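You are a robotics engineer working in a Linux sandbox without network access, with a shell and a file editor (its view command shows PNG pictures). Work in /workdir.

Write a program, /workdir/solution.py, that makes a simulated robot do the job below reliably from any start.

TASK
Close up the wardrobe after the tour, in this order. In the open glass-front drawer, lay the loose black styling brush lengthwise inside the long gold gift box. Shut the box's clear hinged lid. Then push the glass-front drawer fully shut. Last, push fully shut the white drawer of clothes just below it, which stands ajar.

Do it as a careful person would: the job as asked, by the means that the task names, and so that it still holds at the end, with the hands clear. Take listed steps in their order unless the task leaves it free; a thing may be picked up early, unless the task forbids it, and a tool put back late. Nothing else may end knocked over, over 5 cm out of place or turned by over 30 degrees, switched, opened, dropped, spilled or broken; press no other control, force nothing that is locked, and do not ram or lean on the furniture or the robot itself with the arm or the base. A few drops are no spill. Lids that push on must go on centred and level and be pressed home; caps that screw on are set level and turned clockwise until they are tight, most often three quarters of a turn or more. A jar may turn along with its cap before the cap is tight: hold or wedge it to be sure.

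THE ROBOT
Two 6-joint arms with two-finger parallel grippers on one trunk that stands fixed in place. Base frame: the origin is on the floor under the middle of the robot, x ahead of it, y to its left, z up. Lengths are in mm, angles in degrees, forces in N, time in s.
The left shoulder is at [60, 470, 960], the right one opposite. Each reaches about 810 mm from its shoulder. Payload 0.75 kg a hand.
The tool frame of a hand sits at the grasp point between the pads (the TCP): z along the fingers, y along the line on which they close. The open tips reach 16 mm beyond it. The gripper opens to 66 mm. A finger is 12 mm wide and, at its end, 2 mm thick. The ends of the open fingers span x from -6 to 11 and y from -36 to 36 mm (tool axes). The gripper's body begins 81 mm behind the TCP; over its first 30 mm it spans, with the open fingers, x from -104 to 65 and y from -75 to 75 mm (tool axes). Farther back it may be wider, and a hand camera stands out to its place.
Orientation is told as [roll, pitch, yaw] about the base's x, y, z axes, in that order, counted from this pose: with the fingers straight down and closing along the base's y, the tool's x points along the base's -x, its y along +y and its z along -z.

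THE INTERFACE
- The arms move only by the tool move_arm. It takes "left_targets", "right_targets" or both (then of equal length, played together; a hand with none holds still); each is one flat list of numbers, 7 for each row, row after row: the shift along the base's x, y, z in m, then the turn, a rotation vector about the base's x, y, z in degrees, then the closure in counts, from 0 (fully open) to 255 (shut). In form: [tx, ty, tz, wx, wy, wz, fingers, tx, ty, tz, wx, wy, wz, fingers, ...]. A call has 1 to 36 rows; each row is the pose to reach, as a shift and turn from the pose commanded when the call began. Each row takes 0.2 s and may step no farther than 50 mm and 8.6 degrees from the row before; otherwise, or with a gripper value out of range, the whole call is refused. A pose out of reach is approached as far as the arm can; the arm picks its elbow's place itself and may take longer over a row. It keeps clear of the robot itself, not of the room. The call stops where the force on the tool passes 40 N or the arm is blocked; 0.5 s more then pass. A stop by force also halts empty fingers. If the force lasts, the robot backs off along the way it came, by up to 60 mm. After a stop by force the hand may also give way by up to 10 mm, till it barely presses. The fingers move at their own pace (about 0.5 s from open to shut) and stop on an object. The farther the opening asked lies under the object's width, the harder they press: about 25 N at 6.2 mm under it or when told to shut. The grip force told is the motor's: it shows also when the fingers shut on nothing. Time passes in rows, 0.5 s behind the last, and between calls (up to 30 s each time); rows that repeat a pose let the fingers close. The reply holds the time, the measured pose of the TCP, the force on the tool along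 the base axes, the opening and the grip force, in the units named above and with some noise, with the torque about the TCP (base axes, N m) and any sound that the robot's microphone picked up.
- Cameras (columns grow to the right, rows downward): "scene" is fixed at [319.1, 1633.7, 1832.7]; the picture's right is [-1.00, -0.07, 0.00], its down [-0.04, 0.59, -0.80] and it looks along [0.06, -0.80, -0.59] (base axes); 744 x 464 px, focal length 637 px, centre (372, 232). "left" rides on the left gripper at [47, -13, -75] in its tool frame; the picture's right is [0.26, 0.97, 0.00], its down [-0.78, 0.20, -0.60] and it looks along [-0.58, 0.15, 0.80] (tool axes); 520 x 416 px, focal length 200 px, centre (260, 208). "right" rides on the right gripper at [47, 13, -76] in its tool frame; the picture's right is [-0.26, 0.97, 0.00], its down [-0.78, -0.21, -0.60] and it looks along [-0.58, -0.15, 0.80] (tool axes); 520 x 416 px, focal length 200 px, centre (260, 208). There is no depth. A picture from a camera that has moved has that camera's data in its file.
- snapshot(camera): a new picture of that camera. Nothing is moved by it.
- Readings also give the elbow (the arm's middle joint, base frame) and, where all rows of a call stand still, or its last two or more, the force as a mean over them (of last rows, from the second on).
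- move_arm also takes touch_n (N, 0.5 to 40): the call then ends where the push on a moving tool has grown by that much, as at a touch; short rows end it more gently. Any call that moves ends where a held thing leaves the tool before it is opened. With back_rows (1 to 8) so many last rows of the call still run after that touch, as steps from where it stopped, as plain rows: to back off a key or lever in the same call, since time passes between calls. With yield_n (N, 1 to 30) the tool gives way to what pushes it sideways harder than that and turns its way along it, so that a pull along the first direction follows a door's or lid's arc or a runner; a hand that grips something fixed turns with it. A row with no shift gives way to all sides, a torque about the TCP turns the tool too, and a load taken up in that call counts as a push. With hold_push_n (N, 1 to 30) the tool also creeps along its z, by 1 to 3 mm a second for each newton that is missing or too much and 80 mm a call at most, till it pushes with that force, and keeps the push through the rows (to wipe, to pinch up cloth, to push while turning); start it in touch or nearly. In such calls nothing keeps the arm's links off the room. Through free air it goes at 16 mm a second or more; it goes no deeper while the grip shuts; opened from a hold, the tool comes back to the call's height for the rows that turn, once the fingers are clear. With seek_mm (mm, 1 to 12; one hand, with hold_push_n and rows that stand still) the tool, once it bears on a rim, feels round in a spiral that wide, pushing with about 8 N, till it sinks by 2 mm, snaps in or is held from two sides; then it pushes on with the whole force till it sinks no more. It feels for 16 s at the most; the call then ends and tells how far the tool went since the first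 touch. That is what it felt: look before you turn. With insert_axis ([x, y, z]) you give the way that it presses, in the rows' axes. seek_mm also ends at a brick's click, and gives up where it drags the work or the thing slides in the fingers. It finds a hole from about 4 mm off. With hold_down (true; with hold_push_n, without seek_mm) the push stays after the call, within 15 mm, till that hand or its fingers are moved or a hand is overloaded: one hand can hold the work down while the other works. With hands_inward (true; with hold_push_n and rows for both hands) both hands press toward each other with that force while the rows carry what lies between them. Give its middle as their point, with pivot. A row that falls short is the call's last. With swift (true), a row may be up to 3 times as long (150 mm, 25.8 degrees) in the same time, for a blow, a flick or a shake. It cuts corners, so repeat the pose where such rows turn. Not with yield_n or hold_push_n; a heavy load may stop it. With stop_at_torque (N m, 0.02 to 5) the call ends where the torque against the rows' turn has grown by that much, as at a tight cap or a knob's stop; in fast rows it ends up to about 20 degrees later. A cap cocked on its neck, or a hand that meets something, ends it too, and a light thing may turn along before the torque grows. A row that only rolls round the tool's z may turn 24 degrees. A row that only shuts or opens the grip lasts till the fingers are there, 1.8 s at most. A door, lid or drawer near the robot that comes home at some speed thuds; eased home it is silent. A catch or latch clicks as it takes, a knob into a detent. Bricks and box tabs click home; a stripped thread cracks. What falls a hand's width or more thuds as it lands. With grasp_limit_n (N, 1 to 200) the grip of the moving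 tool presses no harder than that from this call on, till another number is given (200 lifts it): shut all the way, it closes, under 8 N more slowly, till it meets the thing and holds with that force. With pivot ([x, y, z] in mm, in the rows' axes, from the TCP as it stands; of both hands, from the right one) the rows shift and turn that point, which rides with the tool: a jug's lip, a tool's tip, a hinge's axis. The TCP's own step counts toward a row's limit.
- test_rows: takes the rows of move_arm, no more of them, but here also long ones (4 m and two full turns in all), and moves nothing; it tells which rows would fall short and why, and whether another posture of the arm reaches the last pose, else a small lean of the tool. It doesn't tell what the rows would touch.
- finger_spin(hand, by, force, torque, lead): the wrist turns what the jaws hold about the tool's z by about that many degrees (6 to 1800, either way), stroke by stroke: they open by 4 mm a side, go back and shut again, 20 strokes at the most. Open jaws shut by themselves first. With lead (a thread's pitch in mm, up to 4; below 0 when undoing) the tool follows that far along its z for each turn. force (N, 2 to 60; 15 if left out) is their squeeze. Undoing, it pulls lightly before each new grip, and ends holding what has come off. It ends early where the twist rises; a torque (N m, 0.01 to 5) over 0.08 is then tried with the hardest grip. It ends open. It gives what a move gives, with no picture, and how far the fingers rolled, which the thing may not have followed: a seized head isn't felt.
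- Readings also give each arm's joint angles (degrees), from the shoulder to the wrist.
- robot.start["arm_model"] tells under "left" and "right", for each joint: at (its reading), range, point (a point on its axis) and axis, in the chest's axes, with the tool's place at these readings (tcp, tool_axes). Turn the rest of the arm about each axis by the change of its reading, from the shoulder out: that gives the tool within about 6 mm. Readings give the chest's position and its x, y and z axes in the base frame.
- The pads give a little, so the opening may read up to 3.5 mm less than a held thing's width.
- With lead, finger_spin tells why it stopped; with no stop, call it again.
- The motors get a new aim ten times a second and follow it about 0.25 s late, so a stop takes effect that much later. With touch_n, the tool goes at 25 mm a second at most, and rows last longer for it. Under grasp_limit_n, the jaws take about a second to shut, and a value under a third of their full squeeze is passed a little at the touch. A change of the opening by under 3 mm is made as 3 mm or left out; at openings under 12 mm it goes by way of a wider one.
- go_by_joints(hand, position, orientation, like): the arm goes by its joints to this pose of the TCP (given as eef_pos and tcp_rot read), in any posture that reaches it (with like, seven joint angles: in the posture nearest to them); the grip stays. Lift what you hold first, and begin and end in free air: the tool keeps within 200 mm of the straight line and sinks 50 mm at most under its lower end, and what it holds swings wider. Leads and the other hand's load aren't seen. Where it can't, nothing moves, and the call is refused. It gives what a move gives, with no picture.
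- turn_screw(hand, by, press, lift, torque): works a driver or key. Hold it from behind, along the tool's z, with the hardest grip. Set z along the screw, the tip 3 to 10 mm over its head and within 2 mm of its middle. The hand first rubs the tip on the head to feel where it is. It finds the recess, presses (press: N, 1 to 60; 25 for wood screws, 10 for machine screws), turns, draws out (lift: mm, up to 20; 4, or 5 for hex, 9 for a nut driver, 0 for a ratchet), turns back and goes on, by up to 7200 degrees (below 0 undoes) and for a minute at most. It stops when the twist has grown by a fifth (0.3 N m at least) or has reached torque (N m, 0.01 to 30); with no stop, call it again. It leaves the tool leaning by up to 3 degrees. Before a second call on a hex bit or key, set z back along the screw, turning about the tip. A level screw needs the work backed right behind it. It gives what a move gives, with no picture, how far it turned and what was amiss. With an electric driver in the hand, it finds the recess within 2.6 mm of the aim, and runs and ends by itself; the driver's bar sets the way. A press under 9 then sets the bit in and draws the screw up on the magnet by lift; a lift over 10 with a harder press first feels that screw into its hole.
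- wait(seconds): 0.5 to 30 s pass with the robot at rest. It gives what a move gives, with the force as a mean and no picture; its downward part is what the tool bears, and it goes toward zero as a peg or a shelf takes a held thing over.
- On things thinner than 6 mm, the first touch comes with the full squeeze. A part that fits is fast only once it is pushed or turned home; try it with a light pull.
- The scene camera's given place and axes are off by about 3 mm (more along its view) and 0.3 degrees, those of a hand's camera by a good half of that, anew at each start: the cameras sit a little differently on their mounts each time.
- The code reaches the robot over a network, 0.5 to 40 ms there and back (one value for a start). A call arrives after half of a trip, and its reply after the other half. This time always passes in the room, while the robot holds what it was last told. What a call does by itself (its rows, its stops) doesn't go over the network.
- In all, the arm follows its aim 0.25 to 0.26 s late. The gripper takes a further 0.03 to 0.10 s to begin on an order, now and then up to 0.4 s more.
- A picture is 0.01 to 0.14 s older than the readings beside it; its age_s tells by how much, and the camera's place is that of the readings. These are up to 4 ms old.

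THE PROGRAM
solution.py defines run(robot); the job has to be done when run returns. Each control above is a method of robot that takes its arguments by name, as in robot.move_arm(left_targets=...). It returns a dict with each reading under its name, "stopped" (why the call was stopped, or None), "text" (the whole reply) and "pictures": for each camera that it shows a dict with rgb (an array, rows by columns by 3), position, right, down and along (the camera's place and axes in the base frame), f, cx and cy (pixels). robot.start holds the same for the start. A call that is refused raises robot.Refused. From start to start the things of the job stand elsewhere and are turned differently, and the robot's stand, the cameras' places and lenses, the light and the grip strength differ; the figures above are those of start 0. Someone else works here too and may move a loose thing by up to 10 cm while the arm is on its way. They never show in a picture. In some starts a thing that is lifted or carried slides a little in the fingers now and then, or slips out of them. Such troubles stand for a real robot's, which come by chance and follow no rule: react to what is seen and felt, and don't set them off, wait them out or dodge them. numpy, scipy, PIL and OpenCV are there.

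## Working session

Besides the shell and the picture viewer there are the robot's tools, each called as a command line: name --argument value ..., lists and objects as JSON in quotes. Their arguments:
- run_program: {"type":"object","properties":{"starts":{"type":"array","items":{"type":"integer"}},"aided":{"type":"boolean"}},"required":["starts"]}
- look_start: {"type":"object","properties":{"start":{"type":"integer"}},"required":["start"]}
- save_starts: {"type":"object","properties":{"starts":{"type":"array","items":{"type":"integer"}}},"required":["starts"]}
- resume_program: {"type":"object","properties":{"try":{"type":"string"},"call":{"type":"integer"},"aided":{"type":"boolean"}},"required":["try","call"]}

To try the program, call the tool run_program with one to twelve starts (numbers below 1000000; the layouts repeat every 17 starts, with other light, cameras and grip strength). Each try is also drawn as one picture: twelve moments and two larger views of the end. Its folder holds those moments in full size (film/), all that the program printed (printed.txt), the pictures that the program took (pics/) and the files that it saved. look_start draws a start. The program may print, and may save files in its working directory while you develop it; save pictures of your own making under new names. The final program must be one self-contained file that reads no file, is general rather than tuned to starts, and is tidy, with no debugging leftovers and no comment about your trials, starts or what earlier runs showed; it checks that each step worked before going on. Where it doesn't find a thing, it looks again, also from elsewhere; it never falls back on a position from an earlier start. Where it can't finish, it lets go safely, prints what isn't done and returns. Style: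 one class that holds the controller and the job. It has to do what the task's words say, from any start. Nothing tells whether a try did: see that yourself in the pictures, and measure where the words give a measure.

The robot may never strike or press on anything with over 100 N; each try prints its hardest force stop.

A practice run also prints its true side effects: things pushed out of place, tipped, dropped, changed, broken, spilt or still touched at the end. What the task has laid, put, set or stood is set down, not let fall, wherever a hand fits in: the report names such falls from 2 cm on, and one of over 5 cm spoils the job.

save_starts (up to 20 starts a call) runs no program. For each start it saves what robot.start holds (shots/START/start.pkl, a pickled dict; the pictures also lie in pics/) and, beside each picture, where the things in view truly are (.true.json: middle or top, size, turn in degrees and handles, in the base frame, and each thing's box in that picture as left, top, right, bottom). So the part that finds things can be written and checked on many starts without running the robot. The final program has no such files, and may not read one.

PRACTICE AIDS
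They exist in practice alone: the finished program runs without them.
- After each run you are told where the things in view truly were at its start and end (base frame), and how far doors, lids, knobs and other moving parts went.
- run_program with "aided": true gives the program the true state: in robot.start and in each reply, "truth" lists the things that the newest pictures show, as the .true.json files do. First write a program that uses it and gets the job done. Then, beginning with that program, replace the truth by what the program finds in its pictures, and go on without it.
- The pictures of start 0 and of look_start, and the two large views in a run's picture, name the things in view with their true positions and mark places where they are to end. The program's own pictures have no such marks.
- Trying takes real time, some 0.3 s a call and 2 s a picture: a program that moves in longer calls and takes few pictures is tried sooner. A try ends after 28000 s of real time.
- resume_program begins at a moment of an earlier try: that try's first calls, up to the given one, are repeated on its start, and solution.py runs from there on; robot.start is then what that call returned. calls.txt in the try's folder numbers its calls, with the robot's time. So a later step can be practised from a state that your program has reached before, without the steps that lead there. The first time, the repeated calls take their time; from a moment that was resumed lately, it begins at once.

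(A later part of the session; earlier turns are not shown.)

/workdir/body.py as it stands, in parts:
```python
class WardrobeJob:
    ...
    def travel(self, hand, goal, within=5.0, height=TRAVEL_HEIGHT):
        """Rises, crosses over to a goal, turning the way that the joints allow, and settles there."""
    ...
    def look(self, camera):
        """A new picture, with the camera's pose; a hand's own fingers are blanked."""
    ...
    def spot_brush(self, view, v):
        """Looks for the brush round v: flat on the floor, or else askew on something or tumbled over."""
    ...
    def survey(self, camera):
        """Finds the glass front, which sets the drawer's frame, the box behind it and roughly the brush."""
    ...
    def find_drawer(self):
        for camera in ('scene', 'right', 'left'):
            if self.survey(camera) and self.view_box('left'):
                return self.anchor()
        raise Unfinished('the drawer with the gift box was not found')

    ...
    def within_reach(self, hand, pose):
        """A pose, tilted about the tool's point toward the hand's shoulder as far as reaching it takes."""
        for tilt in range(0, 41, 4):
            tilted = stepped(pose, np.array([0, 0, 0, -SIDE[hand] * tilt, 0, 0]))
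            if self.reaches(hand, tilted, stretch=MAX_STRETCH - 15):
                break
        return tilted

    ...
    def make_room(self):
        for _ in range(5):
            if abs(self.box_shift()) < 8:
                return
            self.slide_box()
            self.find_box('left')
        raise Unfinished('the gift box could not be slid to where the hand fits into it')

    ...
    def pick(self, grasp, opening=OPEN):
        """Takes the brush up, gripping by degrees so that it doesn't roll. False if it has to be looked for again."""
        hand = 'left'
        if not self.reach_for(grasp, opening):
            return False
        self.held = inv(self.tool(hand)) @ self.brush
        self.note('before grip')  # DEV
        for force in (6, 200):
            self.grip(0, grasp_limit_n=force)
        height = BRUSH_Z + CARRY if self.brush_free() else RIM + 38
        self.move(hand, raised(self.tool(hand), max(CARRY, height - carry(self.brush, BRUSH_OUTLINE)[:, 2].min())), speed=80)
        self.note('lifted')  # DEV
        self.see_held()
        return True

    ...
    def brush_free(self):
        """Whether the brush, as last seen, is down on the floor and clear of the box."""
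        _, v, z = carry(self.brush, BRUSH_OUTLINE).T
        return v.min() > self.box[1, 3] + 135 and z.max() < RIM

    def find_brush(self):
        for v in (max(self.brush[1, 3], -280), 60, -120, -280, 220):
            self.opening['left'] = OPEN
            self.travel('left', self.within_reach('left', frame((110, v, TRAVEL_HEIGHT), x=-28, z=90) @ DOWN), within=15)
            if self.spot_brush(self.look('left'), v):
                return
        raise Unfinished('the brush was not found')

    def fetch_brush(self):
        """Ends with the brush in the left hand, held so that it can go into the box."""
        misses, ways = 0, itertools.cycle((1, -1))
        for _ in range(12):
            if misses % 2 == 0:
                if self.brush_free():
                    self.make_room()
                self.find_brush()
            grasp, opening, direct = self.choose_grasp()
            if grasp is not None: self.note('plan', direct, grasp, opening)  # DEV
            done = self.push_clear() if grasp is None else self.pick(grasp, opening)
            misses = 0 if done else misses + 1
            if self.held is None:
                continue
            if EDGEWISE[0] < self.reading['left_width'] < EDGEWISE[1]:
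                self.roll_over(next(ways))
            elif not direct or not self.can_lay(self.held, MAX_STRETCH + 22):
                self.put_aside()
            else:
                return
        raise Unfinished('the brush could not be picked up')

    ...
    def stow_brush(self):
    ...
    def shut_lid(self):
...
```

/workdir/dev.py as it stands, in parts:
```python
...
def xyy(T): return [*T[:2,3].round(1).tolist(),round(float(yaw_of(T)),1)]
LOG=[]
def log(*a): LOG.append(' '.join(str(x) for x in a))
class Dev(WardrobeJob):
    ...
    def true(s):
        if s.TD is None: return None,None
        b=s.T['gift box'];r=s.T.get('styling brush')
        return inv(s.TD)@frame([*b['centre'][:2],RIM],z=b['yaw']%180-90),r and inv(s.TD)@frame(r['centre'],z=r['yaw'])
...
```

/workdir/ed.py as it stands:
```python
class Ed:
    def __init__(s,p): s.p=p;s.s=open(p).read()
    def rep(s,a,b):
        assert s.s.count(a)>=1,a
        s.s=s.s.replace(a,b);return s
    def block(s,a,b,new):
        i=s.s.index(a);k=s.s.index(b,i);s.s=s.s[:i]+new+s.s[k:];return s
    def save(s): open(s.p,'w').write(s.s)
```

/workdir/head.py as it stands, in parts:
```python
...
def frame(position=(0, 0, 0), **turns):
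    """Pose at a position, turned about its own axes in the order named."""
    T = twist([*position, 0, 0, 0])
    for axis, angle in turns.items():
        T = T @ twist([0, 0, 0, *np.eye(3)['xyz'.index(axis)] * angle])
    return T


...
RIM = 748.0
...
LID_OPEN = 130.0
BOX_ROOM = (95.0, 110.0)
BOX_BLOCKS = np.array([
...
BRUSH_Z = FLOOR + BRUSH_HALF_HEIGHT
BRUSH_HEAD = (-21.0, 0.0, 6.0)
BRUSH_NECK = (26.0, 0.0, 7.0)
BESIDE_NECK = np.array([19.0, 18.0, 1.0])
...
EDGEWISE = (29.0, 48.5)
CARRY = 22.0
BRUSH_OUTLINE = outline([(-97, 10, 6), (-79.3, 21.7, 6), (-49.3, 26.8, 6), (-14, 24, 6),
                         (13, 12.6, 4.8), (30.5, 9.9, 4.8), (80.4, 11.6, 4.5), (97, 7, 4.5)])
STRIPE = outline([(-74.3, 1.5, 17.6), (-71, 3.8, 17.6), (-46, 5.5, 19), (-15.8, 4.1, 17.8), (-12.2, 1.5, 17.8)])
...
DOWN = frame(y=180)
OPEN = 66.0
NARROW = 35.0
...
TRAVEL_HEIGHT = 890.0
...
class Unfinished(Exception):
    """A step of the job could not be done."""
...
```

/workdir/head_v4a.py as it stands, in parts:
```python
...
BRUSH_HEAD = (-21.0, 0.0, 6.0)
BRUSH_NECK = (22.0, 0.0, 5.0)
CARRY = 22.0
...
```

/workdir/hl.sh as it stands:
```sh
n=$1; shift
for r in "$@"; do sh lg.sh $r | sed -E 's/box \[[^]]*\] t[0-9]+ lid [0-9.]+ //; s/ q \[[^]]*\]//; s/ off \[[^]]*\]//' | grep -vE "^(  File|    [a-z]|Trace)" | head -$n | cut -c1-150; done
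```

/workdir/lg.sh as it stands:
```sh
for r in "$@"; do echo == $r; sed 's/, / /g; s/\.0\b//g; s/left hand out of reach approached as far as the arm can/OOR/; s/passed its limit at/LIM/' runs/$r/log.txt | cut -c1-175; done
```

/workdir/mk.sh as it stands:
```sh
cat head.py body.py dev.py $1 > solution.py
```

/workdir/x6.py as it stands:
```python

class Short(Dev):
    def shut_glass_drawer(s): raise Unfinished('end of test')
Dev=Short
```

View /workdir/v.png

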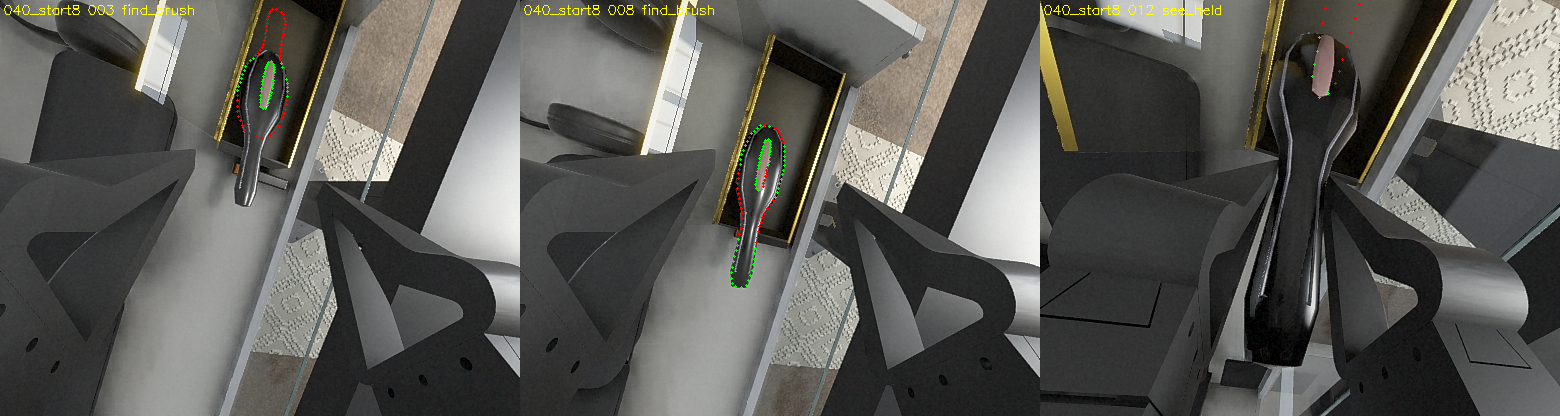

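```bash
cd /workdir && python - <<'EOF'
from ed import Ed
e=Ed('body.py')
e.block('    def find_brush(self):','    def fetch_brush','''    def find_brush(self):
        """Looks where the brush was last seen, then along the drawer. If it lies askew, the look must be from above."""
        def over_brush():
            return np.clip(self.brush[1, 3], -280, 300)

        self.opening['left'] = OPEN
        for v in (over_brush(), 60, -120, -280, 220):
            for _ in range(2):
                self.travel('left', self.within_reach('left', frame((110, v, TRAVEL_HEIGHT), x=-28, z=90) @ DOWN), within=15)
                if not self.spot_brush(self.look('left'), v):
                    break
                if not self.askew or abs(over_brush() - v) < 60:
                    return
                v = over_brush()
        raise Unfinished('the brush was not found')

''')
e.rep("height = BRUSH_Z + CARRY if self.brush_free() else RIM + 38\n","height = BRUSH_Z + CARRY if self.brush_free() else RIM + (DANGLE if opening == NARROW else 38)\n")
e.save()
e=Ed('head.py')
e.rep("CARRY = 22.0\n","CARRY = 22.0\nDANGLE = 125.0\n").rep("BRUSH_NECK = (26.0","BRUSH_NECK = (22.0").save()
EOF
sh mk.sh x6.py
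```

```text
(no output)
```

resume_program --try "038_start8" --call 111 --aided true

```text
start 8: the program ran to its end; ended at 364 s after 182 calls; force stops 0; side effects: none; picture: runs/041_start8/film.png
truly, at the start (base frame, mm): styling brush middle [322.0, 278.0, 705.0], turned -94.0 degrees; gift box middle [326.0, -100.0, 717.0], turned -87.0 degrees; gift box lid middle [389.0, -98.0, 794.0], turned to 110.0 degrees (shut 0.0, open 130.0); glass-front drawer middle [531.0, 243.0, 709.0], slid to 360.0 (shut 0.0, open 420.0); mascara tube middle [323.0, 28.0, 694.0], turned -86.0 degrees; headphones middle [589.0, -100.0, 722.0], turned -87.0 degrees; battery case middle [494.0, 106.0, 728.0], turned -86.0 degrees; microphone case middle [524.0, 453.0, 781.0], turned -83.0 degrees; memory card case middle [396.0, 517.0, 708.0], turned -87.0 degrees
truly, at the end (base frame, mm): styling brush middle [354.0, -95.0, 725.0], turned 93.0 degrees; gift box middle [350.0, -98.0, 717.0], turned -87.0 degrees; gift box lid middle [349.0, -99.0, 749.0], turned to -0.0 degrees (shut 0.0, open 130.0); glass-front drawer middle [531.0, 243.0, 709.0], slid to 360.2 (shut 0.0, open 420.0); mascara tube middle [323.0, 28.0, 694.0], turned -86.0 degrees; headphones middle [588.0, -100.0, 722.0], turned -87.0 degrees; battery case middle [494.0, 106.0, 728.0], turned -86.0 degrees; microphone case middle [524.0, 453.0, 781.0], turned -83.0 degrees; ring light case middle [594.0, 461.0, 723.0], turned -87.0 degrees; plug charger middle [714.0, 1.0, 698.0], turned -57.0 degrees
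truly, parts that move: gift box lid turns from 0 (shut) to 130 (open) degrees: 110 at the start, -0 to 130 on the way, -0 at the end; glass-front drawer slides from 0 (shut) to 420 (open) mm: 360 at the start, 359.9 to 360.2 on the way, 360.2 at the end; sweater drawer slides from 0 (shut) to 420 (open) mm: 90 at the start, 90 to 90 on the way, 90 at the end
Stopped: end of test. Not done: shutting the glass-front drawer, shutting the white drawer.
PLAN direct False end -1.0 x 26 tilt 18 lean -0 room 8
PLAN direct push end -1.0 x -33 tilt -0 lean -10 room 10
PLAN direct True end -1.0 x -16 tilt 30 lean 9 room 13
PLAN direct True end -1.0 x -16 tilt 30 lean 9 room 13
PLAN direct False end -1.0 x -18 tilt 6 lean -10 room 11
PLAN direct True end -1.0 x -16 tilt 30 lean -0 room 14
PLAN direct False end -1.0 x -16 tilt 30 lean 5 room 11
PLAN direct True end -1.0 x -16 tilt 30 lean 6 room 17
```

```bash
cd /workdir && sh hl.sh 200 041_start8 | grep -E "PLAN|lifted|released|pushed|stroked|!!|SEATED|z(89|90)[0-9] "
```

```text
  3 l brush z906 sc 0.48 gl 0.061 sh 0.47 [99.2 -312.3 -88.7] true [97.4 -255.8 94.4] z 742 p 27 r 1 tz 744 t14
  4 l brush z902 sc 0.50 gl 0.062 sh 0.63 [100.4 -254 92.5] true [97.4 -255.8 94.4] z 748 p -18 r -1 tz 744 t14
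PLAN direct False end -1 x 26 tilt 18 lean -0 room 8
  5 l brush z902 sc 0.75 gl 0.068 sh 1.00 [97.3 -252.8 92.2] true [97.4 -255.8 94.4] z 748 p -18 r -1 tz 744 t14
  > lifted 175.9 [97.5 -240.6 912.4] F [-0.6 0.2 -11] w 25.2 brush [97.8 -247.8 87.4 877] t74
SEATED sh 0.15 [[-47 -68 -18] [5 123 -17]]
 11 l brush z899 sc 0.81 gl 0.054 sh 0.64 [135.4 -22.3 87.9] true [124.8 -29.8 97.4] z 696 p 0 r -0 tz 710 t58
PLAN direct push end -1 x -33 tilt -0 lean -10 room 10
  > pushed 207.8 [98.8 -53.3 726.1] F [-8 7.8 4.9] w 66 brush [98.4 -36.6 107.4 710] t58
 14 l brush z903 sc 0.62 gl 0.051 sh 0.51 [109.1 -21.9 107.5] true [98.4 -36.6 107.4] 
PLAN direct True end -1 x -16 tilt 30 lean 9 room 13
PLAN direct True end -1 x -16 tilt 30 lean 9 room 13
 18 l brush z892 sc 0.60 gl 0.048 sh 0.49 False true [98.4 -36.6 107.4] 
 19 l brush z893 sc 0.80 gl 0.054 sh 0.63 [125.1 -29.8 97.9] true [98.4 -36.6 107.4] z 696 p 0 r -0 tz 710 t58
PLAN direct False end -1 x -18 tilt 6 lean -10 room 11
  > lifted 254.2 [96.7 -38.9 724] F [7.3 -9 -13.7] w 32.8 brush [88.9 -27.2 107.4 731] t78
  > released 259.9 [103.9 -47 712.6] F [-8.8 7.8 6.3] w 65.6 brush [92.5 -34.4 88.4 710] t59
  !! 265.5 left [345.5 183.7 746.9] [5.8 -4.4 -5] row 1 (left hand):  changed by as much as was asked []
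  > stroked 267.7 [131.2 -49.7 734.6] F [-12.3 8.5 5.6] w 14 brush [92.5 -35.4 88.4 710] t58
 24 l brush z894 sc 0.61 gl 0.051 sh 0.50 False true [92.5 -35.4 88.4] 
 25 l brush z903 sc 0.75 gl 0.050 sh 0.71 [91.1 -17.4 85.3] true [92.5 -35.4 88.4] z 696 p -0 r -0 tz 710 t58
PLAN direct True end -1 x -16 tilt 30 lean -0 room 14
PLAN direct False end -1 x -16 tilt 30 lean 5 room 11
  > lifted 295.6 [72.9 -51.4 728.4] F [9.7 -6.4 -14.2] w 45.6 brush [85.5 -34 89.4 734] t59
  > released 301.4 [94.5 -32.4 711] F [-8.6 5.1 7.4] w 65.6 brush [109.5 -13.1 98.4 710] t58
  !! 307.4 left [345.2 204.2 744.3] [0.2 -2.2 0.9] row 1 (left hand):  changed by as much as was asked []
  > stroked 309.6 [71 -44.1 746.5] F [5 -2.1 2.5] w 13.6 brush [91 -23.3 98.4 705] t0
 32 l brush z901 sc 0.93 gl 0.048 sh 0.96 [93.1 -12.8 95.7] true [91 -23.3 98.4] 
PLAN direct True end -1 x -16 tilt 30 lean 6 room 17
  > lifted 324.9 [86.2 -34 733.7] F [9.1 -5.5 -14.7] w 53.6 brush [84.1 -21 98.4 722] t0
  > released 335.3 [88.1 -355 746.5] F [-9.5 19.6 6] w 60.8 brush [91 -330.6 90.4 725] t0
SEATED sh 0.63 [[4 -98 -17] [4 100 -10]]
  !! 360.2 right [323.4 -96.3 766.1] [2.7 -3.6 19.8]  ['heard: click']
```

```bash
cd /workdir && cat > x8.py <<'EOF'

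def run(robot):
    global BOX_ROOM
    j=Dev(robot)
    try:
        for cam in ('right','left','scene'):
            ok=j.survey(cam);print(cam,ok,xyy(inv(j.TD)@j.drawer),j.box is not None and xyy(j.box))
        j.find_drawer();BOX_ROOM=(135.,150.);j.make_room();print(xyy(j.true()[0]),j.T['gift box lid']['now']);BOX_ROOM=(95.,110.);j.make_room();print(xyy(j.true()[0]),j.T['gift box lid']['now'])
        j.stow_brush();j.shut_lid()
    except Exception as e: print(repr(e));log(traceback.format_exc()[-600:])
    open('log.txt','w').write('\n'.join(LOG))
EOF
cp body.py body_v5b.py; cp head.py head_v5b.py; sh mk.sh x8.py
```

```text
(no output)
```

run_program --starts '[0,5]' --aided true

```text
start 0: the program ran to its end; ended at 104 s after 91 calls; force stops 0; side effects: none; picture: runs/042_start0/film.png
truly, at the start (base frame, mm): styling brush middle [409.0, 519.0, 705.0], turned -105.0 degrees; gift box middle [347.0, 149.0, 717.0], turned -95.0 degrees; gift box lid middle [410.0, 142.0, 794.0], turned to 110.0 degrees (shut 0.0, open 130.0); glass-front drawer middle [596.0, 461.0, 709.0], slid to 360.0 (shut 0.0, open 420.0); sweater drawer middle [827.0, 440.0, 523.0], slid to 90.0 (shut 0.0, open 420.0); headphones middle [607.0, 114.0, 722.0], turned -95.0 degrees; mascara tube middle [361.0, 276.0, 694.0], turned -94.0 degrees
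truly, at the end (base frame, mm): styling brush middle [392.0, 145.0, 725.0], turned -95.0 degrees; gift box middle [386.0, 145.0, 717.0], turned -95.0 degrees; gift box lid middle [385.0, 144.0, 749.0], turned to -0.0 degrees (shut 0.0, open 130.0); glass-front drawer middle [596.0, 461.0, 709.0], slid to 360.0 (shut 0.0, open 420.0); sweater drawer middle [827.0, 440.0, 523.0], slid to 90.0 (shut 0.0, open 420.0); mascara tube middle [361.0, 276.0, 694.0], turned -94.0 degrees; headphones middle [607.0, 114.0, 722.0], turned -95.0 degrees; battery case middle [542.0, 330.0, 728.0], turned -94.0 degrees; camera middle [709.0, 350.0, 730.0], turned -85.0 degrees; rolled belt middle [746.0, 316.0, 899.0], turned -95.0 degrees; shoe wax lid middle [670.0, -510.0, 867.0], turned -95.0 degrees
truly, parts that move: gift box lid turns from 0 (shut) to 130 (open) degrees: 110 at the start, -0 to 130 on the way, -0 at the end; glass-front drawer slides from 0 (shut) to 420 (open) mm: 360 at the start, 360 to 360 on the way, 360 at the end; sweater drawer slides from 0 (shut) to 420 (open) mm: 90 at the start, 90 to 90 on the way, 90 at the end
right True [-30.1, 12.5, 2.2] [62.0, -334.0, 0.0]
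left True [-8.7, 15.1, 1.2] [66.0, -334.0, 0.0]
scene True [6.9, -20.9, 0.2] [64.0, -334.0, 0.0]
[136.1, -333.8, 0.2] 109.9
[107.0, -333.4, 0.2] 130.0

start 5: the program ran to its end; ended at 144 s after 110 calls; force stops 0; side effects: none; picture: runs/042_start5/film.png
truly, at the start (base frame, mm): styling brush middle [375.0, 210.0, 705.0], turned -89.0 degrees; gift box middle [329.0, -141.0, 717.0], turned -87.0 degrees; gift box lid middle [392.0, -139.0, 794.0], turned to 110.0 degrees (shut 0.0, open 130.0); glass-front drawer middle [533.0, 203.0, 709.0], slid to 360.0 (shut 0.0, open 420.0); mascara tube middle [325.0, -13.0, 694.0], turned -86.0 degrees; battery case middle [497.0, 66.0, 728.0], turned -86.0 degrees; microphone case middle [526.0, 413.0, 781.0], turned -83.0 degrees; headphones middle [591.0, -140.0, 722.0], turned -87.0 degrees
truly, at the end (base frame, mm): styling brush middle [378.0, -137.0, 725.0], turned -89.0 degrees; gift box middle [374.0, -137.0, 717.0], turned -87.0 degrees; gift box lid middle [374.0, -138.0, 749.0], turned to -0.0 degrees (shut 0.0, open 130.0); glass-front drawer middle [533.0, 203.0, 709.0], slid to 360.0 (shut 0.0, open 420.0); mascara tube middle [325.0, -13.0, 694.0], turned -86.0 degrees; headphones middle [591.0, -140.0, 722.0], turned -87.0 degrees; battery case middle [497.0, 66.0, 728.0], turned -86.0 degrees; microphone case middle [526.0, 413.0, 781.0], turned -83.0 degrees; memory card case middle [398.0, 477.0, 708.0], turned -87.0 degrees; power bank middle [396.0, 614.0, 728.0], turned -87.0 degrees; filter wallet middle [300.0, 565.0, 689.0], turned -87.0 degrees; camera middle [660.0, 108.0, 730.0], turned -77.0 degrees; ring light case middle [596.0, 421.0, 723.0],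 turned -87.0 degrees
truly, parts that move: gift box lid turns from 0 (shut) to 130 (open) degrees: 110 at the start, -0 to 130 on the way, -0 at the end; glass-front drawer slides from 0 (shut) to 420 (open) mm: 360 at the start, 360 to 360 on the way, 360 at the end
right True [-12.8, 37.4, 1.4] [62.0, -334.0, 0.0]
left True [-12.6, 5.0, 1.9] [60.0, -334.0, 0.0]
scene True [3.7, 40.6, -0.1] [62.0, -334.0, 0.0]
[136.9, -332.7, 0.4] 106.8
[108.9, -332.4, 0.4] 130.0
```

```bash
cd /workdir && sed -i 's/^BOX_ROOM = (95.0, 110.0)/BOX_ROOM = (95.0, 102.0)/' head.py && sh mk.sh
```

```text
(no output)
```

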